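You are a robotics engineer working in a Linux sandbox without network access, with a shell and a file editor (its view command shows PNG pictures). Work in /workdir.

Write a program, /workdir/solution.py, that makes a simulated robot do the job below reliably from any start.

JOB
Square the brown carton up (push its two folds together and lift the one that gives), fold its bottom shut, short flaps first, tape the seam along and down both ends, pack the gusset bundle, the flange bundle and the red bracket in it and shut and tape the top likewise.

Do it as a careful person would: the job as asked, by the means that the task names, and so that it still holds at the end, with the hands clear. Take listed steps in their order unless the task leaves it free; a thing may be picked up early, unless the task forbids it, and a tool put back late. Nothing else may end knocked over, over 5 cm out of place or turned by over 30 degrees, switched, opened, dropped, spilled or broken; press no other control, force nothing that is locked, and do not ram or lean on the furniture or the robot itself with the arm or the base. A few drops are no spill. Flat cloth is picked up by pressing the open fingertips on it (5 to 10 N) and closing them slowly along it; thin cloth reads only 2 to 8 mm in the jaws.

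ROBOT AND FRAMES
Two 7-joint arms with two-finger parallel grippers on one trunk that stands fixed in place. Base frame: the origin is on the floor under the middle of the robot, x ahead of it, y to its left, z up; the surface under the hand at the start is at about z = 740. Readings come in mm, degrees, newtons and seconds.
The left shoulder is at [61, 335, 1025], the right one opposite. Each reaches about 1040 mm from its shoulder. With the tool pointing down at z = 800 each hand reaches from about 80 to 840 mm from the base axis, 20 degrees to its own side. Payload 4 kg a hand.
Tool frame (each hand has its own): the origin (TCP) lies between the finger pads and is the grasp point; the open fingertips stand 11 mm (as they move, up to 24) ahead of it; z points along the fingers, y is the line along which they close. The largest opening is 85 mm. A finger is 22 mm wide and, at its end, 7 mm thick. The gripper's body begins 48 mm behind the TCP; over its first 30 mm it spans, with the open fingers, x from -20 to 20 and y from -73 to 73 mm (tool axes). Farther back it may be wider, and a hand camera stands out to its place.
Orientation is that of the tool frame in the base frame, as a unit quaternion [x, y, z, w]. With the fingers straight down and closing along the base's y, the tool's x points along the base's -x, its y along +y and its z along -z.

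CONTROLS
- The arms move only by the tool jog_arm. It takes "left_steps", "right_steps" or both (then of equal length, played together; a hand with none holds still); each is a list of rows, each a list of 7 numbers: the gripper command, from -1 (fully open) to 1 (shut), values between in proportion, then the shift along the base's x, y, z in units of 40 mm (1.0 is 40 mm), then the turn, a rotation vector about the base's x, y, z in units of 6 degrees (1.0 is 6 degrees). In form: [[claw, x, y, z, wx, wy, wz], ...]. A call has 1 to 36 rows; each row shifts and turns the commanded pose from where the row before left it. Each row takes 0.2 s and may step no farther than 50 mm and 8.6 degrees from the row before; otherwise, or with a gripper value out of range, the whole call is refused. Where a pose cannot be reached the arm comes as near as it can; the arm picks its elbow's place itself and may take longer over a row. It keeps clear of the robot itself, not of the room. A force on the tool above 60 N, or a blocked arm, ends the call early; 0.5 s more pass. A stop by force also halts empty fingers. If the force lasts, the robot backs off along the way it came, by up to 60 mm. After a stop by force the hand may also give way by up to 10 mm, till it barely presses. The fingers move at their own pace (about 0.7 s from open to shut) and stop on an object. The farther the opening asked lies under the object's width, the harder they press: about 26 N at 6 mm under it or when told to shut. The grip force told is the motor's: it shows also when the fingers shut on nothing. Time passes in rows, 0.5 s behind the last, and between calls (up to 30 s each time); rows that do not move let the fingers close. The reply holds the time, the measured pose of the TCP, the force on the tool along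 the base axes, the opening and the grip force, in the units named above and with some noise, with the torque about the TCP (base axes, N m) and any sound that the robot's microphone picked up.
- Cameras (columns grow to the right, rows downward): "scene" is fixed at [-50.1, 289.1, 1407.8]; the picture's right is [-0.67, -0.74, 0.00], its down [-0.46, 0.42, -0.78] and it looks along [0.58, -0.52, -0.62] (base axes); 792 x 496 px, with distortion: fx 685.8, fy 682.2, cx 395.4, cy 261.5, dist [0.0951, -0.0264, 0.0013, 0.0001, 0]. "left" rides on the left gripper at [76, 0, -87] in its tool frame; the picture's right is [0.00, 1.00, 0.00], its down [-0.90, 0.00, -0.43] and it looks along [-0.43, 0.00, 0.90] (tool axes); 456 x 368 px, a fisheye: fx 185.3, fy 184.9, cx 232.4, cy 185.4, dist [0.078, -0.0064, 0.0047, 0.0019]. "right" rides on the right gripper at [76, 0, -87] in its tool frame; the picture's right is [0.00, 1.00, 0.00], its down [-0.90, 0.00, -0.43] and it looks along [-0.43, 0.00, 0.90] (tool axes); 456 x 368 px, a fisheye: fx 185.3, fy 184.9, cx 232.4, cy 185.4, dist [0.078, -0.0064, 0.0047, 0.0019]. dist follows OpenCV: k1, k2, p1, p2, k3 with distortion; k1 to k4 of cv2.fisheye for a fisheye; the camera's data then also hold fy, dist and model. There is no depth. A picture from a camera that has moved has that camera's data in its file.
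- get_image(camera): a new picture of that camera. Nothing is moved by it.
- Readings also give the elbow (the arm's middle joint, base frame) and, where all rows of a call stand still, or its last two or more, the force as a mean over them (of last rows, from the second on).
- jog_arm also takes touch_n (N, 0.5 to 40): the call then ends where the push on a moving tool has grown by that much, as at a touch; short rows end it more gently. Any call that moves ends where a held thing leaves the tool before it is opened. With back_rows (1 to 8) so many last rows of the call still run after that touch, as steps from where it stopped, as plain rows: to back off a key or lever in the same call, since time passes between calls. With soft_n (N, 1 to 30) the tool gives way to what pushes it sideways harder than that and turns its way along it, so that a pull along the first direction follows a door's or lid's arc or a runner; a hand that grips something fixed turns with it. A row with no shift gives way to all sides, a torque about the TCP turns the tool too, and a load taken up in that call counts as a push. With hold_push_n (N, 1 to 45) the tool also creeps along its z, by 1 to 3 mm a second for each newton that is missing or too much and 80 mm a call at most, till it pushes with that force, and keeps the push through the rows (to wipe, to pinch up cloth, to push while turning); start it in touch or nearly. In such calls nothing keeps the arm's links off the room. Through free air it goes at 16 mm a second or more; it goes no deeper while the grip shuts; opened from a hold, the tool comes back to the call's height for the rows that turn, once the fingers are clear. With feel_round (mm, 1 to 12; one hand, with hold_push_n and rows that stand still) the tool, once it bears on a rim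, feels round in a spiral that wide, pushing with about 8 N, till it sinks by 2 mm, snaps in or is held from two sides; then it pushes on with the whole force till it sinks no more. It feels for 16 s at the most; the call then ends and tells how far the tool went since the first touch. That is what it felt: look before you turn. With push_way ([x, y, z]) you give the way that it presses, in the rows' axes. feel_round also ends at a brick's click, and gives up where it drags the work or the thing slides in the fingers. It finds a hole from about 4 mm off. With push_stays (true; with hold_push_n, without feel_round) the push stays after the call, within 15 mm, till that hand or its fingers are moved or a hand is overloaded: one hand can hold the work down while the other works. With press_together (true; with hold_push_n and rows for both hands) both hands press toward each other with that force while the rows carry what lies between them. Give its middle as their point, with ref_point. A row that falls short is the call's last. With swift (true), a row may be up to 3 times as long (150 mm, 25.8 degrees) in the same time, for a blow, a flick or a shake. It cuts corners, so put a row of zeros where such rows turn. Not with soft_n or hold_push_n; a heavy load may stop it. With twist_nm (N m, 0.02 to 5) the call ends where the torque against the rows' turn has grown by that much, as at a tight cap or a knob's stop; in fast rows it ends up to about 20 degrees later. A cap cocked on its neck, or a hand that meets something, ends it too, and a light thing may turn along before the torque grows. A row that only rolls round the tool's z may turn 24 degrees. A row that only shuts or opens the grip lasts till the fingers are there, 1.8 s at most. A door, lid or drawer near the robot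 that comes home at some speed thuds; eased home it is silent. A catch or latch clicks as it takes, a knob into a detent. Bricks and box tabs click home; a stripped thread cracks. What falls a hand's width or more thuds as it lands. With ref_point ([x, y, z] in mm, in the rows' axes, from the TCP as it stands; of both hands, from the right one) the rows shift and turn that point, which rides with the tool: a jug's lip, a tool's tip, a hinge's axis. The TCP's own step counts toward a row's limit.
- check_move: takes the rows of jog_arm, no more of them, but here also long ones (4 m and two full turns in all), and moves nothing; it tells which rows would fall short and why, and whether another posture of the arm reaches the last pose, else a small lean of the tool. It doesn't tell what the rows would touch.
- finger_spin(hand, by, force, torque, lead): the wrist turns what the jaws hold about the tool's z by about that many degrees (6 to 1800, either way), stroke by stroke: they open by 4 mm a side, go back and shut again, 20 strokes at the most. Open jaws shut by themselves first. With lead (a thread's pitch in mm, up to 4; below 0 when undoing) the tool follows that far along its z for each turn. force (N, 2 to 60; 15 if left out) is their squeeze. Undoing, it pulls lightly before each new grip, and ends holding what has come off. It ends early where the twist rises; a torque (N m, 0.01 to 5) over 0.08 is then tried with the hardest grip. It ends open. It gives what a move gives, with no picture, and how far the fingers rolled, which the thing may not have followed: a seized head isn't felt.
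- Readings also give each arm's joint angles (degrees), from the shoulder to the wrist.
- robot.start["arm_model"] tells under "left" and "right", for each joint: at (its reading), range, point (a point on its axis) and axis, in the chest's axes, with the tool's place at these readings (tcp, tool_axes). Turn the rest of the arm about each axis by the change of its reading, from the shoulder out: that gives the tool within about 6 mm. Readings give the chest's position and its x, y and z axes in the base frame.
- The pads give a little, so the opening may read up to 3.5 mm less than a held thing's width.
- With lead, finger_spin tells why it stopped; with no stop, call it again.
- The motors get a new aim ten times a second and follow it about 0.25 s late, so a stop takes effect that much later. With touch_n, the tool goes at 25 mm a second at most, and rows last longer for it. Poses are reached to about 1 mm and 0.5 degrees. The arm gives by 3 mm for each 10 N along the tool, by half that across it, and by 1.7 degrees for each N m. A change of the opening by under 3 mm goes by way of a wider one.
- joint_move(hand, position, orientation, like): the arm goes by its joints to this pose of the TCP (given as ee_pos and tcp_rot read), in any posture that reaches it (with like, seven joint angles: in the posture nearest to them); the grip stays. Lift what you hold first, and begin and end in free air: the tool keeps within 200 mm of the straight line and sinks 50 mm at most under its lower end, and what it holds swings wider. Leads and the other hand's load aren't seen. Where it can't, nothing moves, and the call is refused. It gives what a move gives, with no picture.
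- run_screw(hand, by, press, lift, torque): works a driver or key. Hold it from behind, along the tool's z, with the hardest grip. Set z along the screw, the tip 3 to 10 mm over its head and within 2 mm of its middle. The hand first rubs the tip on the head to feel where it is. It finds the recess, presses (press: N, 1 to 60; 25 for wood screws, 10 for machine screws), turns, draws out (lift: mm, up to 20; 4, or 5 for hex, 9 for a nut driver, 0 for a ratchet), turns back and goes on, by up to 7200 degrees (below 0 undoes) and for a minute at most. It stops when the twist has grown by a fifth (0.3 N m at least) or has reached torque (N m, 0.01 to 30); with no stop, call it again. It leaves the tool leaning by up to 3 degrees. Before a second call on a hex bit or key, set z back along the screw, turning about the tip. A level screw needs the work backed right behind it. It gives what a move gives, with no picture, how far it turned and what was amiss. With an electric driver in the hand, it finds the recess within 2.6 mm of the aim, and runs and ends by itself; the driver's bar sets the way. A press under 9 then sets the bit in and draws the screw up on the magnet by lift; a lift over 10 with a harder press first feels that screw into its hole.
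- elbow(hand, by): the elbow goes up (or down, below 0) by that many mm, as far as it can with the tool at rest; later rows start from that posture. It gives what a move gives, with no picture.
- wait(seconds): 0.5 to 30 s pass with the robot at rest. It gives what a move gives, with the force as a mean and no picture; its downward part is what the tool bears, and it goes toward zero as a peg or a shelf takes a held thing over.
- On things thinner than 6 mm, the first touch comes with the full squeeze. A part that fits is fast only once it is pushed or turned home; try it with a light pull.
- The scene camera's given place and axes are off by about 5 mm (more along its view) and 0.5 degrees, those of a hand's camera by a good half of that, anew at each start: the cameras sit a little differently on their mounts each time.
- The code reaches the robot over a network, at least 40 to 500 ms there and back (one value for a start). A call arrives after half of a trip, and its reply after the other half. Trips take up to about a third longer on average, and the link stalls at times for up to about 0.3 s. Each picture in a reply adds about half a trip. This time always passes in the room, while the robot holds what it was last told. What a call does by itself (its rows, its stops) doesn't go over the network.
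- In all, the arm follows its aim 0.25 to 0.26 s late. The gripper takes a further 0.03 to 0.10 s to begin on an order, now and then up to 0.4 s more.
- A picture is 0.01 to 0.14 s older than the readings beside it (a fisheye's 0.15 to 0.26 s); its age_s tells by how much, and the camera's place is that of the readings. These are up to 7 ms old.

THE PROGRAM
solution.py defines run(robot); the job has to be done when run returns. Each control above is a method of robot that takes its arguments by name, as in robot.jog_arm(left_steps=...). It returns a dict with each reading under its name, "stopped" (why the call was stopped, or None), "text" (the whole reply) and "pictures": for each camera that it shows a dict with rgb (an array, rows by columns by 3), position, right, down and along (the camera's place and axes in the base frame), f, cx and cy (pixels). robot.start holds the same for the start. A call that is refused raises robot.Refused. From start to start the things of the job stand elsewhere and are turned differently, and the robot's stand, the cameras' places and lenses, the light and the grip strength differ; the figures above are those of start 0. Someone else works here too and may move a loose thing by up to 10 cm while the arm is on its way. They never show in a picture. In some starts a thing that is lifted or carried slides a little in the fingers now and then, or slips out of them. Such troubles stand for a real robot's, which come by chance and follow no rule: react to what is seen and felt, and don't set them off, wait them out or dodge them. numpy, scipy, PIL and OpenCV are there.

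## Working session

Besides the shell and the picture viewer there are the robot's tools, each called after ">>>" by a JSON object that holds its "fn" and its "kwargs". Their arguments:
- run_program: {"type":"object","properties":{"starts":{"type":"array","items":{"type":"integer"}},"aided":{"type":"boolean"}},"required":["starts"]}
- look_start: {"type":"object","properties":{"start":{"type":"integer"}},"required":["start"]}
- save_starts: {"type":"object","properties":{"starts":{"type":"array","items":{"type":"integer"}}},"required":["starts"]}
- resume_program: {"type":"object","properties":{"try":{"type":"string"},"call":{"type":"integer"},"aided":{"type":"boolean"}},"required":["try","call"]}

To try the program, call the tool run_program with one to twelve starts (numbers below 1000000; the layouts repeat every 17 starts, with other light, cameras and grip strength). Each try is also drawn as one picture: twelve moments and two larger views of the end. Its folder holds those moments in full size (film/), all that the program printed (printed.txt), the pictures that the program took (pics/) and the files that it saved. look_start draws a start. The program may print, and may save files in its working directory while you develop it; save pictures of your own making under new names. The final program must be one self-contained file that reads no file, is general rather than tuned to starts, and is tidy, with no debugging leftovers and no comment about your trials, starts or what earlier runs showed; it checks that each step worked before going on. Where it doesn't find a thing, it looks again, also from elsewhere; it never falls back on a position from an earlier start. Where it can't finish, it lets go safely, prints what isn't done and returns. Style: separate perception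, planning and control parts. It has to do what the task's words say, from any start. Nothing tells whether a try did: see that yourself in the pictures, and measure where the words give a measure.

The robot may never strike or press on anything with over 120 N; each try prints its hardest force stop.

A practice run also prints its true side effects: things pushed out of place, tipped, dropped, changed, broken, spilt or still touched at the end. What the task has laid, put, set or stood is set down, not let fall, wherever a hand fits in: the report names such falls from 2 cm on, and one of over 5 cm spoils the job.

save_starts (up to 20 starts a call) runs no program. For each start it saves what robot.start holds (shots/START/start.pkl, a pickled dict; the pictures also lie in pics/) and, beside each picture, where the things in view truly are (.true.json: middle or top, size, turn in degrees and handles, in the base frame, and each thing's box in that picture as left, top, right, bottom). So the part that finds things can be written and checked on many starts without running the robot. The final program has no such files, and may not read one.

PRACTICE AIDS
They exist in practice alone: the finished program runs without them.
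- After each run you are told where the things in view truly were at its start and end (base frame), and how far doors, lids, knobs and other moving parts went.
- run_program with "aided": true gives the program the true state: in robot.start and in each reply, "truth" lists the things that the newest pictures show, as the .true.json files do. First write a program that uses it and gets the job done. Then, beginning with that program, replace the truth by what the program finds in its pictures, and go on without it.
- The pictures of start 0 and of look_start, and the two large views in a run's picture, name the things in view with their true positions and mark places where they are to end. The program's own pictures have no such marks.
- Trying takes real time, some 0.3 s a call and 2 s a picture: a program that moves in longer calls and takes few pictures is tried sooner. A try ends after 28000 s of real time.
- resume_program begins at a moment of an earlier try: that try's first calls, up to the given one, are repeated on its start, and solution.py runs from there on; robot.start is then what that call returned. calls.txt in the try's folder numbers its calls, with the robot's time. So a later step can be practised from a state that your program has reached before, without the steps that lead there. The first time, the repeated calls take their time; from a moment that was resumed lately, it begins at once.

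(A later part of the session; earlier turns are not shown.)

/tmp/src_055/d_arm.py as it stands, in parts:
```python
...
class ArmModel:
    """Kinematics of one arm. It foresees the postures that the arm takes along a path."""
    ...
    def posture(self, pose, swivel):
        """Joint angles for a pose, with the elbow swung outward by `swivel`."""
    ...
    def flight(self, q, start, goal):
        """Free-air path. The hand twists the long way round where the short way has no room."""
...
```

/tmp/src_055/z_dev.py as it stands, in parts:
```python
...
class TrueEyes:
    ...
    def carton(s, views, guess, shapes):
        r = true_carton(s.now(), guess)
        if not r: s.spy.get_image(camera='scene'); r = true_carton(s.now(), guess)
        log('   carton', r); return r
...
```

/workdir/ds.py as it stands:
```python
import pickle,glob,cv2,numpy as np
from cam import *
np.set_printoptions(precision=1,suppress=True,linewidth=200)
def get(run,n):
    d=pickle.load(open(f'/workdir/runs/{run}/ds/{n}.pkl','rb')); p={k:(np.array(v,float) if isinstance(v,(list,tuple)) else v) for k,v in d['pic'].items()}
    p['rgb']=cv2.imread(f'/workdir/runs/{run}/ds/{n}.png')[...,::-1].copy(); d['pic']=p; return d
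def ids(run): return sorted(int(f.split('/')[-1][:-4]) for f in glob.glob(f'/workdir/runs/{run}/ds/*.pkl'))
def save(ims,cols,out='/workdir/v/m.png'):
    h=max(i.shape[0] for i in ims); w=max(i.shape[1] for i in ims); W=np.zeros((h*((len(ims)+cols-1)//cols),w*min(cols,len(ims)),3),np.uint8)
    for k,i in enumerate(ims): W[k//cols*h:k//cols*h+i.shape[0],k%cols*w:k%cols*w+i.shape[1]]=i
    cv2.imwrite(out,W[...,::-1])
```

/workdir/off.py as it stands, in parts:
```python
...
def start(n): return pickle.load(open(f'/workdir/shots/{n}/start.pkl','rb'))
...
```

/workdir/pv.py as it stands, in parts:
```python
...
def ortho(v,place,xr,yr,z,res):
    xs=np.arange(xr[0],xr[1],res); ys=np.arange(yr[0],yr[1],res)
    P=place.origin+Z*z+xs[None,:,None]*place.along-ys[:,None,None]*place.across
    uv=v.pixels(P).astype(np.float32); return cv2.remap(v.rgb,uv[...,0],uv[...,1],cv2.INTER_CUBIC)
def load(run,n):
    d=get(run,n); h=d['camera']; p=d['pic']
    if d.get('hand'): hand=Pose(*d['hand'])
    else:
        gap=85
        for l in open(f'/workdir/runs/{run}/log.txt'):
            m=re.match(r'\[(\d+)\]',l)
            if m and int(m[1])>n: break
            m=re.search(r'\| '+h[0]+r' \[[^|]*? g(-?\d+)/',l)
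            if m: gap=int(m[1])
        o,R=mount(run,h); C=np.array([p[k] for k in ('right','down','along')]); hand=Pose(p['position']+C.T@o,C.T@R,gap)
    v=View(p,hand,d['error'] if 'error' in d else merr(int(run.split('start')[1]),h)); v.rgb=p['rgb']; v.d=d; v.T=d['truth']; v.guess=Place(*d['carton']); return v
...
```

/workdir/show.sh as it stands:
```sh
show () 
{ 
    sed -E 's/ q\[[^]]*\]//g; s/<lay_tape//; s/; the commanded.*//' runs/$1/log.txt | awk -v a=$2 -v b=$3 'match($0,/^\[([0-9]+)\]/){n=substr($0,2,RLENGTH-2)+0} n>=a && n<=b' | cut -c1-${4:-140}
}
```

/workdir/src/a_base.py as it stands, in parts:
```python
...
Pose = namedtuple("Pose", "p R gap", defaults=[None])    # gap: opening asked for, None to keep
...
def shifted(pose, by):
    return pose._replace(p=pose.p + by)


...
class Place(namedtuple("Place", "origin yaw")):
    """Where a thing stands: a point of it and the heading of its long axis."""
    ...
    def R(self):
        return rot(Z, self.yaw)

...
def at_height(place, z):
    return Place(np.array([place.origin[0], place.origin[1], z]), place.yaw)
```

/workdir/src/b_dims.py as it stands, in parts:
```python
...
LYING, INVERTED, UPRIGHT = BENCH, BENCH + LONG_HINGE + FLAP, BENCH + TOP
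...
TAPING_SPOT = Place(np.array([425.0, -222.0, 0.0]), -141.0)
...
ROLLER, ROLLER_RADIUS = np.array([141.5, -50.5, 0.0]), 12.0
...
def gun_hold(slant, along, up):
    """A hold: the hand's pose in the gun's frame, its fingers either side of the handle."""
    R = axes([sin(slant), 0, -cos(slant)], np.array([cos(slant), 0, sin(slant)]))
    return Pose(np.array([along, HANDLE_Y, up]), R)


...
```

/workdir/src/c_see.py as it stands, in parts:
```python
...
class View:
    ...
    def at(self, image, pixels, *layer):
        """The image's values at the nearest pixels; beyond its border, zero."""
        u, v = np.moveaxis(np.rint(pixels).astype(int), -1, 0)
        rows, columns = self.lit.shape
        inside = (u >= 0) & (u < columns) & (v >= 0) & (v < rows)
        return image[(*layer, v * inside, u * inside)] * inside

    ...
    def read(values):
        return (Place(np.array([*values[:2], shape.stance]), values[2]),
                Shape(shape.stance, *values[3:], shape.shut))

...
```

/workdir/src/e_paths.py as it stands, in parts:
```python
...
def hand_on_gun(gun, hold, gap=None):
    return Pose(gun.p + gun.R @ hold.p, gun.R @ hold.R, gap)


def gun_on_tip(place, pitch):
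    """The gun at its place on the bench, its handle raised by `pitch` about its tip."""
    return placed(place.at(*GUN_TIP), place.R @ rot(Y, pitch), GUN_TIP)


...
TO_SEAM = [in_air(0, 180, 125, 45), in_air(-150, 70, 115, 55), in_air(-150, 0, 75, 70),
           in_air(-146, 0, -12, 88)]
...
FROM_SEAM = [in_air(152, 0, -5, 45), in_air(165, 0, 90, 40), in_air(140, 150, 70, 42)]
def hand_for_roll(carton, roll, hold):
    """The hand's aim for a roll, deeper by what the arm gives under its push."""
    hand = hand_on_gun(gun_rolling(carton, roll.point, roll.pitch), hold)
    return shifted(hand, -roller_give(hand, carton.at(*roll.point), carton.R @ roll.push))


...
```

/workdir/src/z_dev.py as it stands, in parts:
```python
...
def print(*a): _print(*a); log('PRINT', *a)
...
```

View /workdir/v/m.png

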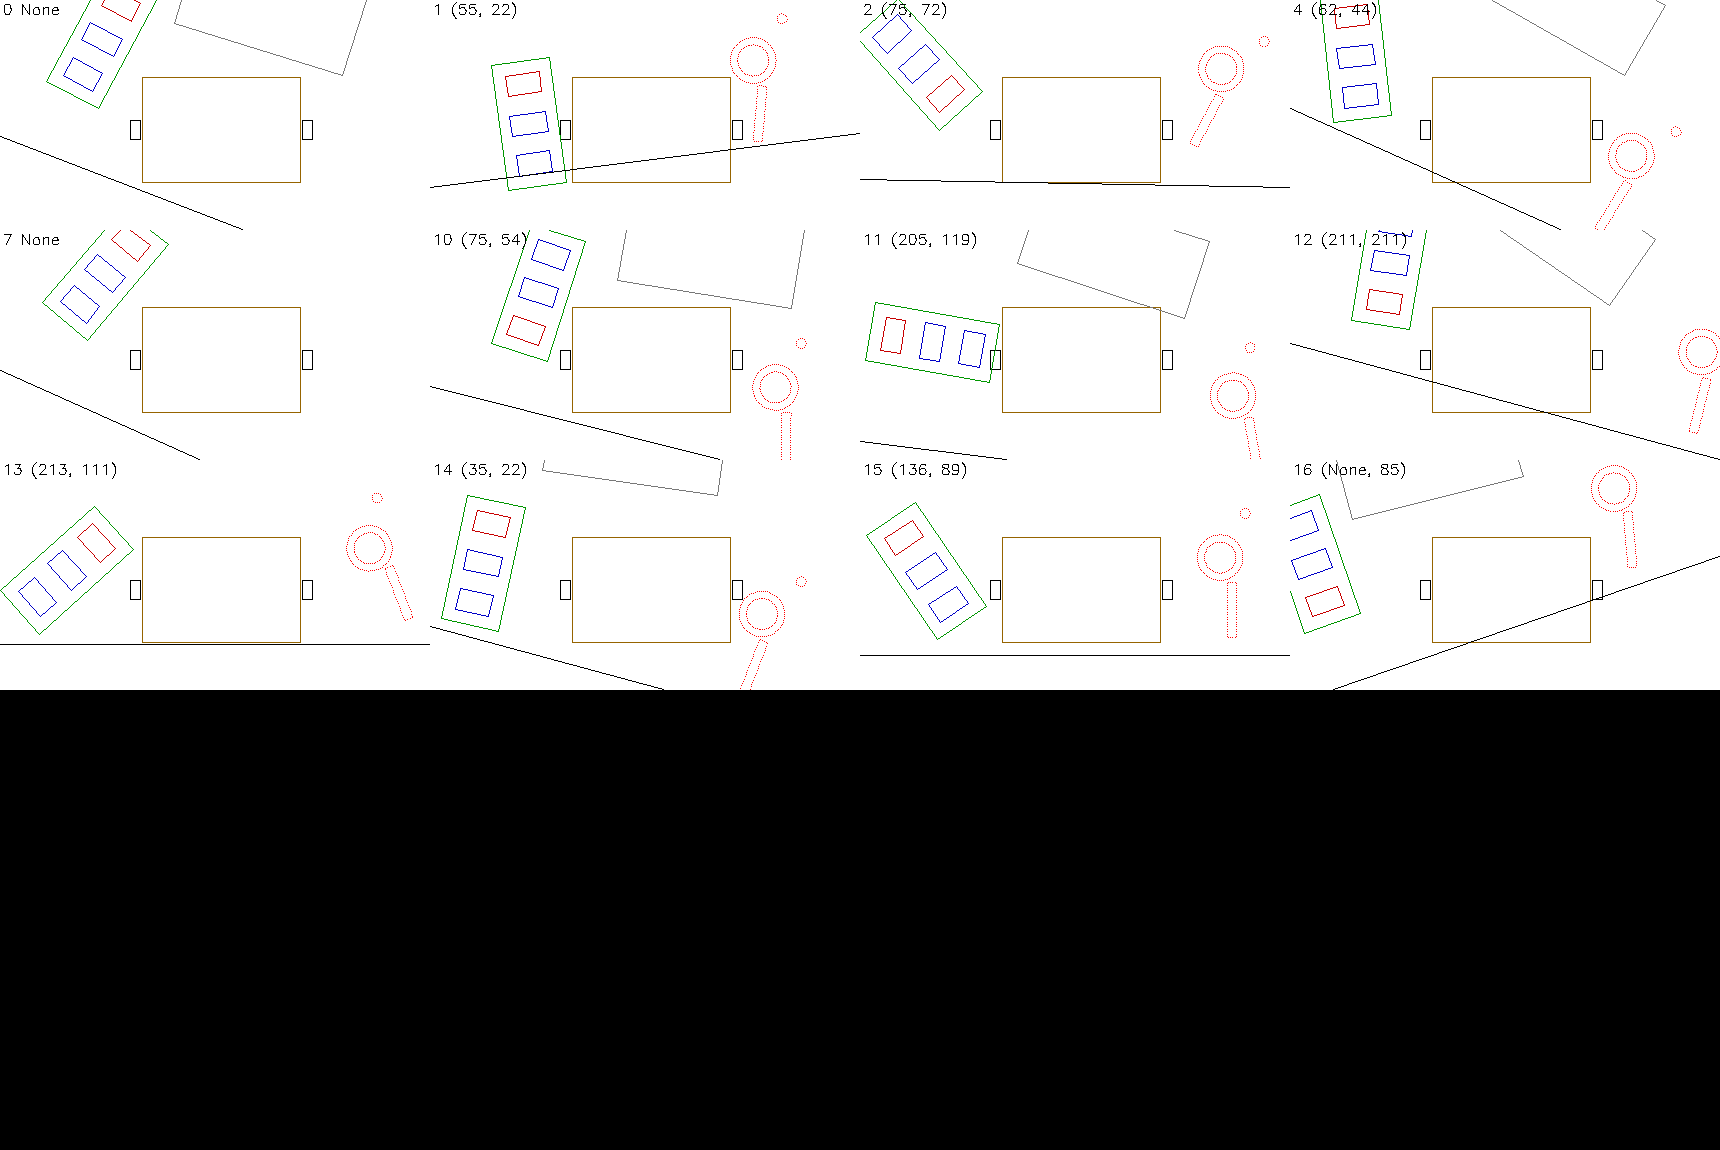

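```bash
cd /workdir; grep -rh "was stopped" runs/*/printed.txt | sort | uniq -c | sort -rn | head -5; ls runs/060_start51/ds | grep png | sort -n | tr '\n' ' '; cat > /tmp/a.py <<'E'
exec(open('/workdir/pv.py').read())
run='060_start51'
ims=[]
for n in (145,157,159,161):
    try: v=load(run,n)
    except Exception as e: print(n,e); continue
    g=v.T.get('red tape gun'); print(n,g)
    if not g: continue
    pl=Place(np.array([*g['centre'][:2],740.]),g['yaw'])
    a=ortho(v,pl,(-200,200),(-100,100),58,0.5); b=cv2.resize(v.rgb,(496,400))
    ims.append(np.hstack([a,b]))
cv2.imwrite('v/m.png',np.vstack(ims[:3])[...,::-1])
E
python3 /tmp/a.py
```

```text
      1 Trying to turn it over: a hand was stopped (stopped in row 3 (left hand): the held thing left the tool; the commanded pose is now the measured one).
      1 Trying to turn it over: a hand was stopped (stopped in row 23 (left hand): the held thing left the tool; the commanded pose is now the measured one).
      1 Trying to tape the top: a hand was stopped (stopped in row 9 (right hand): the held thing left the tool; the commanded pose is now the measured one).
      1 Trying to tape the top: a hand was stopped (stopped in row 16 (right hand): the held thing left the tool; the commanded pose is now the measured one).
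      1 Trying to tape the top: a hand was stopped (stopped in row 11 (right hand): the arm was blocked; the commanded pose is now the measured one).
4.png 8.png 9.png 20.png 24.png 25.png 37.png 40.png 41.png 50.png 52.png 53.png 62.png 66.png 67.png 77.png 81.png 88.png 90.png 97.png 145.png 146.png 150.png 151.png 153.png 154.png 157.png 159.png 162.png 164.png 166.png 168.png 170.png 172.png 174.png 176.png 178.png 181.png 184.png 186.png 188.png 190.png 193.png 195.png 198.png 200.png 203.png 205.png 207.png 210.png 213.png 215.png 217.png 220.png 223.png 225.png 228.png 230.png 232.png 234.png 236.png 238.png 240.png 243.png 246.png 248.png 250.png 253.png 255.png 257.png 259.png 262.png 265.png 267.png 270.png 272.png 145 None
157 {'name': 'red tape gun', 'centre': [433.0, -361.0, 767.0], 'size': [307.0, 125.0, 58.0], 'yaw': 10.0, 'tilt': 176, 'foot_top_z': [727.0, 807.0], 'handles': [[338.0, -360.0, 761.0]]}
159 {'name': 'red tape gun', 'centre': [433.0, -361.0, 767.0], 'size': [307.0, 125.0, 58.0], 'yaw': 10.0, 'tilt': 176, 'foot_top_z': [727.0, 807.0], 'handles': [[338.0, -360.0, 761.0]]}
161 [Errno 2] No such file or directory: '/workdir/runs/060_start51/ds/161.pkl'
```

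View /workdir/v/m.png

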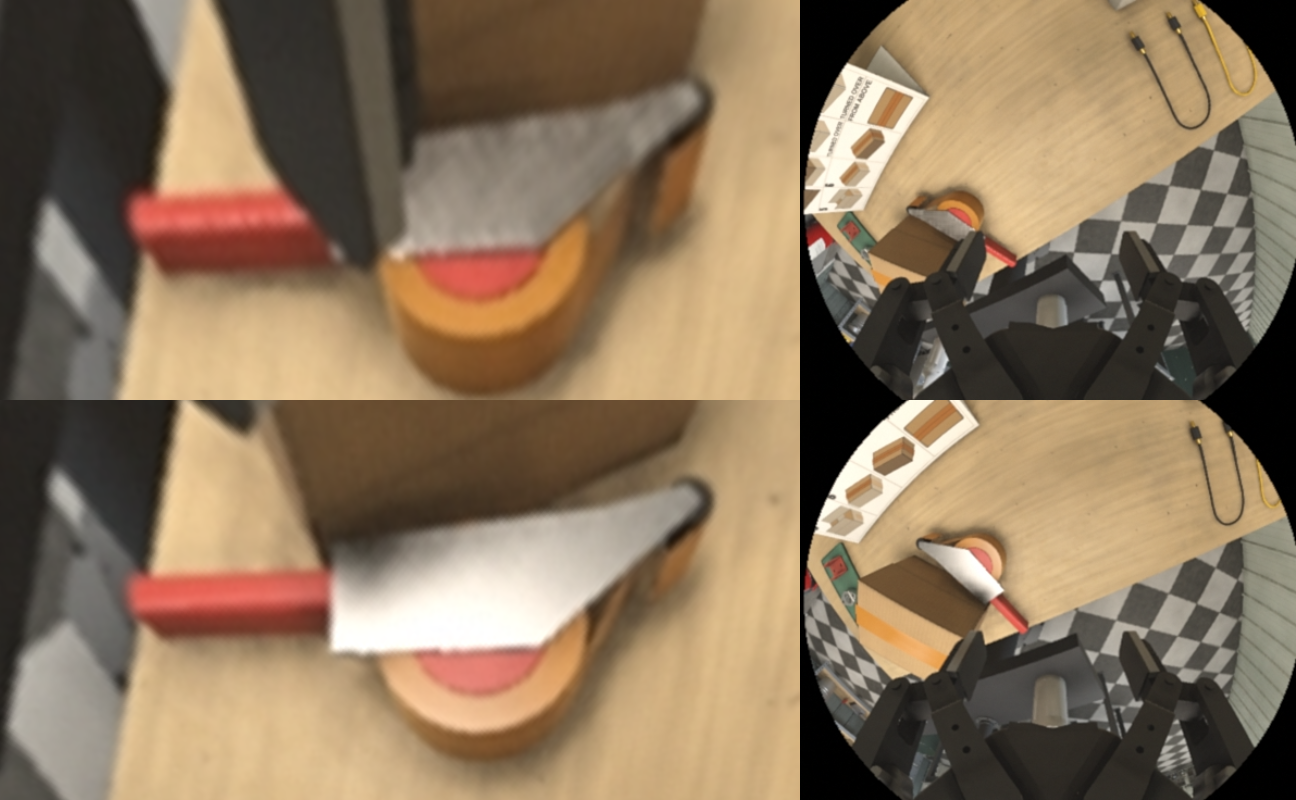

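```bash
cd /workdir; grep -H "held thing left" runs/0[4-6]*/log.txt | sed -E 's/ q\[[^]]*\]//g; s/; the commanded.*//; s#runs/##; s#/log.txt##' | cut -c1-230
```

```text
040_start10:[170]  t=365.0 | l p=[ 413.7 -208.6  942.3] e=[ -0.3  -2.4 -53.6] er=0.1 F=[-0.3  0.3  0. ] M=[0.01, -0.04, 0.02] op=84.9 gf=0.1 RESYNC stopped in row 3 (left hand): the held thing left the tool
048_start10:[210] run 456s | l [445 -19 803] F[0.3 0.2 0. ] g55/0 | r [446 -301 804] F[0.7 -0.3 -0.4] g55/0 stopped in row 4 (left hand): the held thing left the tool
054_start14:[34] carry<stand_up 96s | l [440 -58 863] F[0.9 1.2 1. ] g55/0 | r [439 -332 863] F[0.3 -0.8 0. ] g54/0 !! stopped in row 3 (right hand): the held thing left the tool
054_start14:[174] put_gun_back<tape 444s | r [442 -306 1096] F[0.5 0.2 -0.5] g0/15 !! stopped in row 6 (right hand): the held thing left the tool
055_start0:[30] carry<stand_up 88s | l [440 -56 862] F[-0.8 0. 0.5] g55/0 | r [443 -333 863] F[-0.5 -0.8 0.7] g55/0 !! stopped in row 3 (left hand): the held thing left the tool
055_start0:[87] take_gun<tape 272s | r [534 -694 985] F[0.1 0. 0.9] g0/19 !! stopped in row 9 (right hand): the held thing left the tool
055_start0:PRINT Trying to tape the bottom: a hand was stopped (stopped in row 9 (right hand): the held thing left the tool
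055_start0:[192] carry<turn_over 530s | l [440 -60 899] F[-0.5 2.5 1.4] g55/0 | r [451 -332 902] F[-0.4 -2.5 1.1] g55/0 !! stopped in row 3 (left hand): the held thing left the tool
055_start0:PRINT Trying to turn it over: a hand was stopped (stopped in row 3 (left hand): the held thing left the tool
055_start0:[202] carry<turn_over 553s | l [439 -62 927] F[0.3 2.2 -1.4] g55/0 | r [443 -329 928] F[0.8 -1. -0.6] g54/1 !! stopped in row 23 (left hand): the held thing left the tool
055_start0:PRINT Trying to turn it over: a hand was stopped (stopped in row 23 (left hand): the held thing left the tool
055_start0:[235] carry<turn_over 632s | l [443 -58 802] F[0. 0. 0.7] g55/0 | r [445 -333 803] F[-0.4 0.4 0.2] g55/0 !! stopped in row 3 (left hand): the held thing left the tool
055_start1:[31] carry<stand_up 93s | l [441 -55 861] F[1. 1.7 -0.9] g55/0 | r [439 -333 862] F[-0.4 -0.5 0.6] g55/0 !! stopped in row 4 (left hand): the held thing left the tool
055_start1:[113] leave_top<lay_tape 322s | l [352 -245 947] F[0.5 -1. 2.1] g85/0 !! heard: rip / stopped in row 4 (left hand): the held thing left the tool
055_start1:[174] carry<turn_over 490s | l [446 -54 802] F[0. 0.1 -0.6] g55/0 | r [444 -335 803] F[0.1 -0.1 -0.1] g55/0 !! stopped in row 4 (left hand): the held thing left the tool
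055_start1:[288] take_gun<tape 776s | r [441 -557 985] F[0.1 -0.1 0. ] g0/33 !! stopped in row 9 (right hand): the held thing left the tool
055_start1:PRINT Trying to tape the top: a hand was stopped (stopped in row 9 (right hand): the held thing left the tool
055_start1:[333] leave_top<lay_tape 869s | l [353 -246 868] F[0.3 -0.4 2.3] g85/0 !! stopped in row 3 (left hand): the held thing left the tool
055_start1:[338] press<lay_tape 888s | r [231 -329 1037] F[-0.6 -0.5 -0.3] g0/34 !! heard: snap, thud / stopped in row 16 (right hand): the held thing left the tool
055_start1:PRINT Trying to tape the top: a hand was stopped (stopped in row 16 (right hand): the held thing left the tool
055_start14:[32] carry<stand_up 95s | l [441 -56 864] F[0.5 0.4 0.6] g55/0 | r [440 -334 862] F[0.2 -1. 0.2] g53/0 !! stopped in row 4 (left hand): the held thing left the tool
055_start14:[181] carry<turn_over 491s | l [444 -56 803] F[0.2 0.6 0.3] g55/0 | r [444 -333 801] F[-0.5 0.4 -0.2] g55/0 !! stopped in row 3 (right hand): the held thing left the tool
055_start7:[30] carry<stand_up 85s | l [439 -57 862] F[0.1 -0.4 0.1] g55/0 | r [440 -333 862] F[1. -0.6 -0.8] g54/0 !! stopped in row 3 (left hand): the held thing left the tool
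055_start7:[111] leave_top<lay_tape 319s | l [352 -245 942] F[-0.8 -0.1 1.2] g85/0 !! stopped in row 3 (left hand): the held thing left the tool
055_start7:[114] press<lay_tape 334s | r [258 -318 1119] F[0. -0.4 0.4] g0/25 !! heard: snap, thud / stopped in row 10 (right hand): the held thing left the tool
055_start7:PRINT Trying to tape the bottom: a hand was stopped (stopped in row 10 (right hand): the held thing left the tool
055_start8:[54] carry<stand_up 114s | l [440 -57 862] F[0.5 1.1 -0.4] g55/0 | r [441 -332 862] F[0.3 0. -0.1] g55/0 !! stopped in row 3 (left hand): the held thing left the tool
055_start8:[135] leave_top<lay_tape 344s | l [347 -246 946] F[-0.3 0.3 -0.1] g85/0 !! stopped in row 4 (left hand): the held thing left the tool
055_start8:[196] carry<turn_over 515s | l [446 -53 802] F[0.4 0.7 0.9] g55/0 | r [446 -337 802] F[-0.5 0. -0.2] g55/0 !! stopped in row 4 (left hand): the held thing left the tool
055_start8:[343] leave_top<lay_tape 888s | l [354 -245 869] F[0. -0.1 0. ] g86/0 !! stopped in row 3 (left hand): the held thing left the tool
055_start8:[351] put_gun_back<tape 913s | r [347 -402 1035] F[-0.2 0. -0.6] g0/26 !! heard: snap / stopped in row 7 (right hand): the held thing left the tool
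056_start0:[192] 530s | l [439 -60 914] F[0.2 1.7 0.4] g55/1 | r [450 -332 919] F[0.1 -0.9 1.3] g55/0 !! stopped in row 4 (left hand): the held thing left the tool
056_start0:PRINT stopped in row 4 (left hand): the held thing left the tool
058_start37:[109] leave_top<lay_tape 345s | l [368 -257 941] F[-0.3 -0.8 2.6] g86/0 !! stopped in row 3 (left hand): the held thing left the tool
058_start41:[107] leave_top<lay_tape 327s | l [366 -261 945] F[0.3 -0.3 -1. ] g85/0 !! stopped in row 4 (left hand): the held thing left the tool
058_start42:[107] leave_top<lay_tape 322s | l [368 -256 944] F[0. 0.1 0.8] g85/1 !! stopped in row 3 (left hand): the held thing left the tool
058_start42:[376] take_gun<tape 979s | r [486 -624 985] F[-0.6 -0.2 -0.6] g0/24 !! stopped in row 8 (right hand): the held thing left the tool
058_start42:PRINT Trying to tape the bottom: a hand was stopped (stopped in row 8 (right hand): the held thing left the tool
058_start42:[423] bring_gun_to_seam<tape 1088s | r [459 -428 1144] F[0.4 0.9 0.7] g0/26 !! heard: thud / stopped in row 21 (right hand): the held thing left the tool
060_start51:[114] leave_top<lay_tape 362s | l [370 -261 950] F[0.4 -0.1 3.3] g85/0 !! heard: rip / stopped in row 4 (left hand): the held thing left the tool
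060_start51:[139] put_gun_down<tape 439s | r [497 -658 1032] F[0.8 1.1 0.3] g0/28 !! heard: thud / stopped in row 15 (right hand): the held thing left the tool
060_start53:[108] leave_top<lay_tape 320s | l [367 -259 946] F[-1.2 0.9 0.8] g85/0 !! stopped in row 4 (left hand): the held thing left the tool
060_start53:[333] leave_top<lay_tape 871s | l [368 -262 867] F[0.3 -0.5 2.5] g85/0 !! heard: rip / stopped in row 3 (left hand): the held thing left the tool
060_start54:[286] let_go<slide_to 785s | l [524 -138 830] F[0.4 -0.1 0.5] g54/0 | r [323 -307 830] F[1.1 -0.7 0.6] g55/0 !! stopped in row 4 (left hand): the held thing left the tool
060_start55:[133] put_gun_down<tape 415s | r [459 -544 1008] F[-0.2 -0.4 0.1] g0/22 !! heard: thud / stopped in row 18 (right hand): the held thing left the tool
060_start55:[317] leave_top<lay_tape 878s | l [370 -259 872] F[0.5 -0.2 -0.8] g85/0 !! heard: rip / stopped in row 4 (left hand): the held thing left the tool
060_start56:[91] bring_gun_to_seam<tape 312s | r [443 -430 1149] F[0. -0.1 0.4] g0/33 !! heard: thud / stopped in row 18 (right hand): the held thing left the tool
060_start56:[165] leave_top<lay_tape 476s | l [360 -257 945] F[-0.8 -0.7 -0.8] g85/0 !! stopped in row 4 (left hand): the held thing left the tool
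060_start56:[236] carry<turn_over 660s | l [447 -59 931] F[0.3 2.3 0.6] g55/1 | r [442 -329 933] F[-0.2 -1.5 -1.4] g55/0 !! stopped in row 15 (left hand): the held thing left the tool
060_start56:[380] leave_top<lay_tape 1043s | l [368 -256 866] F[-0.3 0.4 -0.1] g85/0 !! stopped in row 3 (left hand): the held thing left the tool
060_start58:[112] leave_top<lay_tape 340s | l [370 -263 947] F[-0.5 -0.2 2.7] g85/0 !! stopped in row 4 (left hand): the held thing left the tool
060_start60:[111] leave_top<lay_tape 380s | l [368 -258 941] F[0.5 0. -0.2] g85/0 !! stopped in row 3 (left hand): the held thing left the tool
060_start60:[329] leave_top<lay_tape 1025s | l [372 -258 867] F[-0.2 0.6 2.6] g85/0 !! stopped in row 3 (left hand): the held thing left the tool
060_start61:[109] leave_top<lay_tape 330s | l [370 -264 946] F[0.2 0.2 2.3] g85/0 !! stopped in row 4 (left hand): the held thing left the tool
```

```bash
cd /workdir; . show.sh; for r in 060_start56 060_start55 060_start60; do echo "## $r"; grep -E "^===|PRINT|gun \[" runs/$r/log.txt | cut -c1-150; done
```

```text
## 060_start56
=== step 0 square the carton up from call 0
=== step 1 stand it bottom up from call 19
=== step 2 fold the short bottom flaps from call 35
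=== step 3 fold the long bottom flaps from call 47
=== step 4 tape the bottom from call 58
   @73 gun [[0.97]] [ 462 -501  769] -13.6  ERR [2 2 0] 0.4 tilt 0
   @77 gun [[1.0]] [ 461 -502  769] -13.5  ERR [2 2 0] 0.5 tilt 0
PRINT Trying to tape the bottom: the tape gun has slipped out of the hand.
PRINT Not yet done: tape the bottom.
=== step 4 tape the bottom from call 97
   @99 gun [[0.98]] [ 595 -122  769] -92.2 
   @103 gun [[1.0]] [ 593 -127  769] -92.2  ERR [1 1 0] -0.2 tilt 0
PRINT Trying to tape the bottom: the left hand cannot get to where it is needed.
   @124 gun [[1.0]] [ 459 -501  769] -13.8  ERR [1 2 0] 0.2 tilt 0
PRINT Not yet done: tape the bottom.
=== step 4 tape the bottom from call 128
   @130 gun [[0.99]] [ 460 -501  769] -13.7  ERR [2 3 0] 0.3 tilt 0
   @134 gun [[1.0]] [ 459 -501  769] -13.9  ERR [1 2 0] 0.1 tilt 0
   @200 gun [[1.0]] [ 458 -499  769] -14.1  ERR [2 2 0] -0.1 tilt 0
=== step 5 put the tape gun back after the bottom from call 213
=== step 6 turn it over from call 213
=== step 7 pack the gusset bundle from call 240
=== step 8 pack the flange bundle from call 263
=== step 9 pack the red bracket from call 284
=== step 10 fold the short top flaps from call 305
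=== step 11 fold the long top flaps from call 318
=== step 12 tape the top from call 331
   @345 gun [[0.98]] [ 458 -499  769] -14.0  ERR [3 3 0] 0.0 tilt 0
   @349 gun [[1.0]] [ 458 -500  769] -14.1  ERR [2 2 0] -0.1 tilt 0
   @417 gun [[1.0]] [ 457 -498  769] -14.5  ERR [2 2 0] -0.5 tilt 0
=== step 13 put the tape gun back after the top from call 430
PRINT The carton is packed, shut and taped.
## 060_start55
=== step 0 square the carton up from call 0
=== step 1 stand it bottom up from call 18
=== step 2 fold the short bottom flaps from call 35
=== step 3 fold the long bottom flaps from call 47
=== step 4 tape the bottom from call 58
   @74 gun [[0.98]] [ 477 -527  769] -7.7  ERR [1 2 0] 0.3 tilt 0
   @78 gun [[1.0]] [ 476 -529  769] -7.9  ERR [0 0 0] 0.1 tilt 0
=== step 5 put the tape gun back after the bottom from call 147
   @150 gun [[0.99]] [ 463 -545  769] 0.9  ERR [1 1 0] -0.1 tilt 0
=== step 6 turn it over from call 150
=== step 7 pack the gusset bundle from call 178
=== step 8 pack the flange bundle from call 201
=== step 9 pack the red bracket from call 222
=== step 10 fold the short top flaps from call 243
=== step 11 fold the long top flaps from call 256
=== step 12 tape the top from call 269
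   @283 gun [[0.98]] [ 463 -544  769] 0.8  ERR [1 2 0] -0.2 tilt 0
   @287 gun [[1.0]] [ 462 -545  769] 0.8  ERR [0 1 0] -0.2 tilt 0
   @351 gun [[1.0]] [ 457 -546  769] 0.4  ERR [0 1 0] 0.4 tilt 0
=== step 13 put the tape gun back after the top from call 364
PRINT The carton is packed, shut and taped.
## 060_start60
=== step 0 square the carton up from call 0
=== step 1 stand it bottom up from call 19
=== step 2 fold the short bottom flaps from call 36
=== step 3 fold the long bottom flaps from call 50
=== step 4 tape the bottom from call 61
   @77 gun [[1.0]] [ 524 -492  769] -18.7  ERR [-1  1  0] 0.3 tilt 0
   @81 gun [[1.0]] [ 524 -492  769] -18.7  ERR [-1  1  0] 0.3 tilt 0
   @148 gun [[1.0]] [ 523 -491  769] -18.9  ERR [-1  1  0] 0.1 tilt 0
=== step 5 put the tape gun back after the bottom from call 161
=== step 6 turn it over from call 161
=== step 7 pack the gusset bundle from call 190
=== step 8 pack the flange bundle from call 213
=== step 9 pack the red bracket from call 234
=== step 10 fold the short top flaps from call 255
=== step 11 fold the long top flaps from call 268
=== step 12 tape the top from call 281
   @295 gun [[0.99]] [ 524 -491  769] -18.9  ERR [-1  1  0] 0.1 tilt 0
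   @299 gun [[1.0]] [ 523 -490  769] -19.0  ERR [-1  1  0] -0.0 tilt 0
   @364 gun [[1.0]] [ 521 -487  769] -19.0  ERR [0 2 0] -0.0 tilt 0
=== step 13 put the tape gun back after the top from call 377
PRINT The carton is packed, shut and taped.
```

```bash
cd /workdir; . show.sh; show 060_start56 86 128 170; grep -n "" runs/060_start56/log.txt | grep -E "\[11[0-9]\]" | cut -c1-260 | head -12
```

```text
[86] reach_carton<bring_gun_to_seam 300s | l [379 -148 1075] F[0. -0.4 -0.5] g85/0 
   @87 carton [[0.82]] [ 426 -222  864] -142.2 [91 72 54  0] 
[88] reach_carton<bring_gun_to_seam 302s | l [381 -152 1075] F[-0.2 0.9 0.3] g85/0 
[89] bring_gun_to_seam<tape 306s | l [277 -141 1075] F[-0.3 0.4 -0.2] g85/0 
[90] bring_gun_to_seam<tape 307s | l [277 -140 1006] F[0.4 -0.7 -0.5] g85/0 
[91] bring_gun_to_seam<tape 312s | r [443 -430 1149] F[0. -0.1 0.4] g0/33 !! heard: thud / stopped in row 18 (right hand): the held thing left the tool
[92] withdraw<tape 314s | r [443 -431 1159] F[-0.3 0.2 0.3] g0/33 
[93] withdraw<tape 315s | l [277 -140 1075] F[1.3 -0.5 0.6] g85/0 
PRINT Trying to tape the bottom: the tape gun has slipped out of the hand.
[94] put_gun_down 317s | r [443 -431 1159] F[-0.4 0.3 0. ] g45/0 
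[95] search<look_for_carton joint_move 320s | r [383 -236 1075] F[-0.4 -0.4 -0.4] g45/0 
[96] search<look_for_carton 324s | l [400 145 1075] F[-0.4 -0.4 0.2] g85/0 | r [383 -236 1075] F[0.7 0. 0.8] g85/0 
   @97 carton [[0.9]] [ 414 -212  864] -136.7 [88 96 54  0] 
PRINT Not yet done: tape the bottom.
=== step 4 tape the bottom from call 97
[98] search<look_for_gun 328s | l [400 146 1075] F[-0.6 -0.3 -0.8] g85/0 | r [400 -419 1074] F[-0.8 -0.6 -0.2] g85/0 
   @99 gun [[0.98]] [ 595 -122  769] -92.2 
[100] take_gun<tape joint_move 336s | r [525 -79 1075] F[-0.2 0.7 -0.9] g85/0 
[101] take_gun<tape 337s | r [526 -79 1075] F[2. 0.2 0.7] g44/0 
[102] take_gun<tape 340s | r [580 -36 876] F[0.1 -0.3 -0.4] g44/0 
   @103 gun [[1.0]] [ 593 -127  769] -92.2  ERR [1 1 0] -0.2 tilt 0
[104] take_gun<tape 342s | r [578 -57 829] F[0.1 0. 0.4] g44/0 
[105] take_gun<tape 346s | r [578 -78 773] F[-0.2 0.7 0. ] g44/0 
[106] grip_lightly<take_gun 348s | r [578 -78 773] F[-0.7 0.5 0.4] g22/13 
[107] take_gun<tape 351s | r [576 -119 865] F[1.3 -0.7 -4.4] g22/12 
[108] take_gun<tape 353s | r [576 -119 866] F[0.4 0.1 -4. ] g22/40 
[109] take_gun<tape 356s | r [576 -119 985] F[-0.4 0.1 -3.9] g22/40 
   @110 hold [[1.0, 0.86]] (42.9, array([-53.3, -17.5,  -3.5])) TRUE 42.6 [-54.1 -17.4  -0.9]
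[111] reach_carton<bring_gun_to_seam 358s | l [387 1 1075] F[0.1 -0.2 -0.5] g85/0 !! left hand out of reach, approached as far as the arm can: row 4 (row 4: the arm would
[112] reach_carton<bring_gun_to_seam 359s | l [388 2 1075] F[-0.1 -0.2 -0.8] g85/0 !! left hand out of reach, approached as far as the arm can: row 1 (row 1: the arm woul
[113] reach_carton<bring_gun_to_seam 360s | l [388 2 1075] F[-0.9 0.2 -0.8] g85/0 !! left hand out of reach, approached as far as the arm can: row 1 (row 1: the arm would
[114] reach_carton<bring_gun_to_seam 361s | l [388 2 1075] F[-0.5 0.1 0.6] g85/0 !! left hand out of reach, approached as far as the arm can: row 1 (row 1: the arm would 
[115] withdraw<tape 364s | r [580 -116 1058] F[0.9 1.4 -5.4] g22/40 
PRINT Trying to tape the bottom: the left hand cannot get to where it is needed.
[116] put_gun_down 368s | r [430 -514 984] F[0.2 0.1 -3.8] g22/40 
   @117 hold [[0.98, 0.85]] (43.6, array([-53.1, -17.5,  -5.2])) TRUE 42.6 [-53.3 -17.2  -0.6]
[118] put_gun_down 371s | r [430 -514 859] F[0.6 0.2 -4. ] g22/40 
[119] put_gun_down 373s | r [430 -513 842] F[-0.7 1. -3. ] g22/40 
[120] put_gun_down 375s | r [430 -514 842] F[-0.3 0.8 -2.7] g22/12 
[121] put_gun_down 378s | r [406 -508 773] F[-0.5 0.7 10.3] g22/13 
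[122] put_gun_down 381s | r [406 -508 774] F[1. -0.2 -0.1] g45/0 
[123] put_gun_down 383s | r [368 -498 871] F[0.8 0.4 0.5] g45/0 
   @124 gun [[1.0]] [ 459 -501  769] -13.8  ERR [1 2 0] 0.2 tilt 0
[125] search<look_for_carton 386s | r [369 -499 1075] F[-0.5 -0.5 -0.2] g45/0 
[126] search<look_for_carton joint_move 389s | r [372 -227 1076] F[0.1 0. -0.7] g45/0 
[127] search<look_for_carton 391s | l [401 146 1075] F[0. 0. -0.3] g85/0 | r [372 -227 1076] F[-0.8 -0.1 0.9] g85/0 
   @128 carton [[0.94]] [ 414 -212  864] -136.7 [88 95 54  0] 
PRINT Not yet done: tape the bottom.
=== step 4 tape the bottom from call 128
115:[111] reach_carton<bring_gun_to_seam 358s | l [387 1 1075] F[0.1 -0.2 -0.5] g85/0 q[24 25 -34 74 14 86 -29] !! left hand out of reach, approached as far as the arm can: row 4 (row 4: the arm would meet the other arm; short by 5.0 mm and 1.0 
116:[112] reach_carton<bring_gun_to_seam 359s | l [388 2 1075] F[-0.1 -0.2 -0.8] g85/0 q[24 25 -34 74 14 85 -29] !! left hand out of reach, approached as far as the arm can: row 1 (row 1: the arm would meet the other arm; short by 38.0 mm and 7.0
117:[113] reach_carton<bring_gun_to_seam 360s | l [388 2 1075] F[-0.9 0.2 -0.8] g85/0 q[24 25 -34 74 14 85 -29] !! left hand out of reach, approached as far as the arm can: row 1 (row 1: the arm would meet the other arm; short by 37.0 mm and 7.0
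118:[114] reach_carton<bring_gun_to_seam 361s | l [388 2 1075] F[-0.5 0.1 0.6] g85/0 q[24 25 -34 74 14 85 -29] !! left hand out of reach, approached as far as the arm can: row 1 (row 1: the arm would meet the other arm; short by 38.0 mm and 7.0
119:[115] withdraw<tape 364s | r [580 -116 1058] F[0.9 1.4 -5.4] g22/40 q[36 46 14 39 8 105 -116] 
121:[116] put_gun_down 368s | r [430 -514 984] F[0.2 0.1 -3.8] g22/40 q[-45 7 -16 116 -6 38 20] 
123:[118] put_gun_down 371s | r [430 -514 859] F[0.6 0.2 -4. ] g22/40 q[-41 21 -13 128 -4 12 20] 
124:[119] put_gun_down 373s | r [430 -513 842] F[-0.7 1. -3. ] g22/40 q[-41 24 -12 129 -4 8 20] 
```

```bash
cd /workdir; . show.sh; show 060_start51 134 141 200; show 060_start60 0 20 120; show 060_start60 86 112 120 | awk '{print $1,$2,$3}' | tr '\n' ';'
```

```text
[134] lay_tape 424s | r [218 -390 1021] F[-0.2 1. -4.5] g22/34 
[135] leave_top 426s | l [429 -213 966] F[-0.2 0.2 -0.5] g85/0 
[136] leave_top 428s | l [350 -110 995] F[-0.1 0.4 -0.9] g85/0 
[137] lay_tape 432s | l [400 146 1076] F[0.5 0. -0.3] g85/0 
[138] lay_tape 436s | r [312 -509 1092] F[0.1 0.8 -4.7] g22/35 
[139] put_gun_down<tape 439s | r [497 -658 1032] F[0.8 1.1 0.3] g0/28 !! heard: thud / stopped in row 15 (right hand): the held thing left the tool
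[140] put_gun_down<tape 441s | r [533 -690 1020] F[-0.3 -0.3 -0.1] g0/28 
[141] put_gun_down<tape 444s | r [533 -690 1020] F[-0.7 -0.5 0.1] g45/0 
mount {'left': array([-0.7,  3. ,  0.2]), 'right': array([-0.4, -2.4, -0.7])}
=== step 0 square the carton up from call 0
[1] search<look_for_carton 3s | r [499 -219 1076] F[-1.3 0.2 0.3] g85/0 
[2] search<look_for_carton joint_move 12s | r [398 -210 1075] F[-0.5 0.4 -0.3] g85/0 
[3] search<look_for_carton 18s | l [400 145 1076] F[-0.7 0.2 0.1] g85/0 | r [398 -210 1075] F[0. -0.4 0.6] g85/0 
   @4 carton [[0.9]] [ 434 -120  740] -109.3 [2 0 0 0] 
[5] reach_carton<square 26s | l [479 11 1076] F[0.1 -0.1 0.1] g30/0 | r [338 -391 1075] F[0.2 0.3 -0.9] g30/0 
[6] reach_carton<square 29s | l [478 10 866] F[0. 1.4 0.2] g30/0 | r [339 -389 865] F[0.1 0. 0.6] g30/0 
   @8 carton [[0.94]] [ 435 -121  740] -109.5 [2 0 0 0]  ERR [-2 -1  0] 0.5 [2 0 0]
[9] reach_carton<square 34s | l [480 10 866] F[1.4 -0.4 -0.3] g30/0 | r [339 -390 865] F[0.1 0.7 -0.2] g30/0 
[10] square 40s | l [478 2 766] F[0.4 0. 0.3] g30/0 | r [340 -384 764] F[0. -0.7 -0.2] g30/0 
[11] square 42s | l [475 -7 765] F[7.3 20. 4.2] g30/0 | r [342 -374 765] F[-7.4 -21.8 1.6] g30/0 
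[12] square 46s | l [473 -10 765] F[4.8 14. 3.1] g30/1 | r [343 -376 810] F[-3.6 -11.9 1.3] g30/0 
[13] square 52s | l [434 -121 763] F[2.9 4.7 -8. ] g30/0 | r [385 -261 887] F[-3.8 -9. 26.2] g30/0 
[14] square 56s | r [380 -272 924] F[-0.8 1.1 1. ] g30/0 
[15] square 59s | l [442 -95 866] F[-0.5 0.8 -0.2] g30/0 | r [382 -271 986] F[0.4 -0.1 0. ] g30/0 
[16] search<look_for_carton 61s | l [442 -96 1076] F[0.6 0. 0.6] g30/0 | r [381 -271 1075] F[0.6 0.1 0.1] g30/0 
[17] search<look_for_carton joint_move 70s | r [373 -270 1075] F[-0.3 0.3 -0.6] g30/0 
[18] search<look_for_carton 75s | l [399 145 1077] F[-0.6 0. -0.5] g30/0 | r [374 -270 1075] F[-0.4 -0.2 0.4] g85/0 
   @19 carton [[0.94]] [ 385 -263  740] -109.1 [81  0  0  0]  ERR [-3  0  0] -0.1 [82  0  0]
=== step 1 stand it bottom up from call 19
[20] reach_carton<carry joint_move 81s | l [434 -118 1075] F[0.3 -0.6 -0.7] g30/0 
[86] take_gun<tape 318s;[87] take_gun<tape 321s;@88 hold [[0.94,;[89] reach_carton<bring_gun_to_seam 325s;@90 carton [[0.83]];[91] reach_carton<bring_gun_to_seam 328s;[92] bring_gun_to_seam<tape 331s;[93] bring_gun_to_seam<tape 333s;[94] bring_gun_to_seam<tape 338s;[95] bring_gun_to_seam<tape 342s;@96 hold [[0.96,;[97] bring_gun_to_seam<tape 345s;[98] lay_tape<tape 348s;[99] hold_shut 351s;[100] hold_shut 352s;[101] hold_shut 354s;[102] lay_tape<tape wait;[103] press 360s;[104] press 363s;[105] press 366s;[106] press 368s;[107] press 370s;[108] press 373s;[109] press 375s;[110] press 378s;[111] leave_top 380s;[112] leave_top 382s;
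```

```bash
cd /workdir; for d in runs/060_start{51,53,54,55,56,57,58,59,60,61}; do echo "$(basename $d) grip $(grep -m1 -oE 'take_gun<tape [0-9]+s \| r \[[0-9 -]+98[0-9]\].* g2[0-9]/[0-9]+' $d/log.txt | grep -oE 'g2[0-9]/[0-9]+' | tail -1)"; grep "hold \[" $d/log.txt | sed -E 's/.*@([0-9]+) .*TRUE/\1/' | tr '\n' ';'; echo; done
```

```text
060_start51 grip g22/35
88 49.3 [-55.1 -17.    7. ];97 52.0 [-55.8 -17.    6.6];
060_start53 grip g22/38
84 41.4 [-53.9 -16.9  -1.9];93 41.8 [-53.1 -17.   -2. ];137 41.2 [-53.9 -17.4  -2. ];302 44.1 [-53.8 -17.4  -0.3];311 44.2 [-53.8 -18.   -0.9];369 43.3 [-53.8 -17.   -0.7];
060_start54 grip g22/22
87 44.8 [-55.3 -17.3  -0.3];95 44.3 [-55.5 -16.8  -0.2];137 44.1 [-55.5 -17.3  -0.2];303 44.6 [-54.1 -16.9   0.3];311 44.6 [-53.7 -17.3  -0.3];365 43.9 [-54.4 -17.4   0.2];
060_start55 grip g22/26
85 49.1 [-55.9 -17.6   3.2];93 48.8 [-55.8 -17.6   3.5];294 49.8 [-55.5 -17.3   3.4];302 49.4 [-54.8 -17.3   3.2];344 49.1 [-55.2 -17.8   3.8];
060_start56 grip g22/41
85 41.9 [-52.7 -17.5  -1.6];110 42.6 [-54.1 -17.4  -0.9];117 42.6 [-53.3 -17.2  -0.6];141 42.5 [-52.3 -17.7  -1.1];150 42.6 [-52.  -16.8  -0.9];193 42.0 [-53.1 -16.9  -1.6];356 42.1 [-52.5 -17.2  -2.2];365 42.3 [-52.8 -17.1  -1.7];410 41.5 [-52.4 -17.9  -2. ];
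060_start57 grip g22/29
85 41.8 [-54.5 -17.1  -1.6];94 42.1 [-54.  -17.   -1.4];136 41.1 [-54.1 -17.5  -2. ];303 42.7 [-53.5 -17.2  -1.3];312 43.0 [-52.7 -17.2  -1.4];353 42.5 [-53.5 -17.   -1.5];
060_start58 grip g22/37
88 48.4 [-56.6 -17.2   4.7];97 48.6 [-55.6 -16.8   4. ];140 48.9 [-56.2 -17.1   4.1];305 44.0 [-52.1 -17.2  -0.7];314 44.2 [-52.1 -17.4  -0.4];355 43.3 [-52.5 -16.7  -0.5];
060_start59 grip g22/34
84 42.6 [-52.3 -17.4  -1.1];93 42.9 [-52.4 -16.9  -1.3];136 42.2 [-52.5 -16.7  -1.1];300 44.4 [-54.3 -17.8   0.1];309 44.7 [-55.  -17.   -0.2];350 44.1 [-54.3 -17.8  -0.1];
060_start60 grip g22/35
88 45.2 [-55.2 -17.8   0.1];96 45.2 [-55.4 -17.5   0.7];141 44.7 [-54.5 -17.    0.8];306 41.3 [-54.  -17.2  -1.9];314 41.1 [-54.  -17.1  -2.1];357 41.1 [-54.4 -16.8  -2.7];
060_start61 grip g22/31
85 42.9 [-53.2 -17.7  -1.6];93 42.9 [-53.  -17.3  -1.6];138 41.6 [-53.3 -17.1  -1.5];304 43.1 [-52.  -17.1  -1.4];312 43.0 [-52.  -17.5  -0.4];356 42.3 [-52.3 -17.2  -1.4];
```

```bash
cd /workdir; cat > /tmp/a.py <<'E'
exec(open('/workdir/pv.py').read())
np.set_printoptions(precision=2,suppress=True,linewidth=200)
st=pickle.load(open('shots/0/start.pkl','rb')); m=ArmModel(st,'right')
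hold=gun_hold(43,-53,-2); carton=at_height(TAPING_SPOT,INVERTED)
def gun_of(h): R=h.R@hold.R.T; return Pose(h.p-R@hold.p,R)
home=Place(np.array([500.,-600,769]),0.)
a=shifted(hand_on_gun(gun_on_tip(home,23),hold),140*Z)
def show(path):
    for h in path:
        g=gun_of(h); print(h.p.round(), 'hub',(g.p+g.R@[37,10,0]).round(),'roller',(g.p+g.R@ROLLER).round(),'gravity in gun',-g.R[2],'in hand',-h.R[2])
q=m.posture(a,20)
w=[hand_for_roll(carton,r,hold) for r in TO_SEAM]
show([a]+m.flight(q,a,w[0])); print(); show(w[1:]); print()
b=[hand_for_roll(carton,r,hold) for r in FROM_SEAM]; show(b); print(); show(m.flight(m.posture(b[-1],55),b[-1],a))
print([carton.at(x,y).round() for x in (-114,114) for y in (-79,79)])
E
python3 /tmp/a.py
```

```text
[ 474. -618.  985.] hub [ 557. -590.  952.] roller [ 654. -650.  911.] gravity in gun [ 0.39 -0.   -0.92] in hand [-0.34 -0.    0.94]
[ 469. -580. 1018.] hub [ 551. -550.  983.] roller [ 638. -604.  919.] gravity in gun [ 0.48 -0.23 -0.85] in hand [-0.23  0.23  0.94]
[ 464. -543. 1051.] hub [ 543. -510. 1014.] roller [ 619. -551.  929.] gravity in gun [ 0.56 -0.44 -0.71] in hand [-0.07  0.44  0.9 ]
[ 459. -506. 1084.] hub [ 535. -468. 1044.] roller [ 595. -493.  942.] gravity in gun [ 0.63 -0.59 -0.5 ] in hand [0.12 0.59 0.8 ]
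[ 453. -469. 1117.] hub [ 525. -426. 1074.] roller [ 568. -429.  962.] gravity in gun [ 0.69 -0.68 -0.26] in hand [0.32 0.68 0.66]
[ 448. -432. 1150.] hub [ 514. -381. 1106.] roller [ 538. -362.  989.] gravity in gun [ 0.71 -0.71  0.  ] in hand [0.52 0.71 0.48]

[ 519. -234. 1157.] hub [ 578. -189. 1099.] roller [ 586. -182.  979.] gravity in gun [ 0.82 -0.57 -0.  ] in hand [0.6  0.57 0.56]
[ 513. -148. 1133.] hub [ 558. -114. 1058.] roller [ 542. -128.  939.] gravity in gun [ 0.94 -0.34  0.  ] in hand [0.69 0.34 0.64]
[ 558. -112. 1048.] hub [583. -94. 959.] roller [ 538. -130.  852.] gravity in gun [ 1.   -0.03  0.  ] in hand [0.73 0.03 0.68]

[ 217. -388. 1020.] hub [ 283. -337.  976.] roller [ 307. -318.  859.] gravity in gun [ 0.71 -0.71 -0.  ] in hand [0.52 0.71 0.48]
[ 196. -405. 1104.] hub [ 265. -352. 1068.] roller [ 297. -326.  954.] gravity in gun [ 0.64 -0.77  0.  ] in hand [0.47 0.77 0.44]
[ 314. -502. 1089.] hub [ 382. -450. 1049.] roller [ 411. -427.  934.] gravity in gun [ 0.67 -0.74 -0.  ] in hand [0.49 0.74 0.46]

[ 346. -525. 1068.] hub [ 419. -480. 1029.] roller [ 466. -481.  917.] gravity in gun [ 0.66 -0.71 -0.26] in hand [0.3  0.71 0.64]
[ 378. -548. 1047.] hub [ 455. -509. 1010.] roller [ 518. -531.  909.] gravity in gun [ 0.61 -0.61 -0.51] in hand [0.1  0.61 0.79]
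[ 410. -571. 1026.] hub [ 490. -537.  991.] roller [ 567. -577.  907.] gravity in gun [ 0.55 -0.45 -0.71] in hand [-0.08  0.45  0.89]
[ 442. -594. 1006.] hub [ 524. -564.  972.] roller [ 612. -617.  908.] gravity in gun [ 0.47 -0.24 -0.85] in hand [-0.23  0.24  0.94]
[ 474. -618.  985.] hub [ 557. -590.  952.] roller [ 654. -650.  911.] gravity in gun [ 0.39 -0.   -0.92] in hand [-0.34  0.    0.94]
[array([464., -89., 864.]), array([ 563., -212.,  864.]), array([ 287., -232.,  864.]), array([ 386., -355.,  864.])]
```

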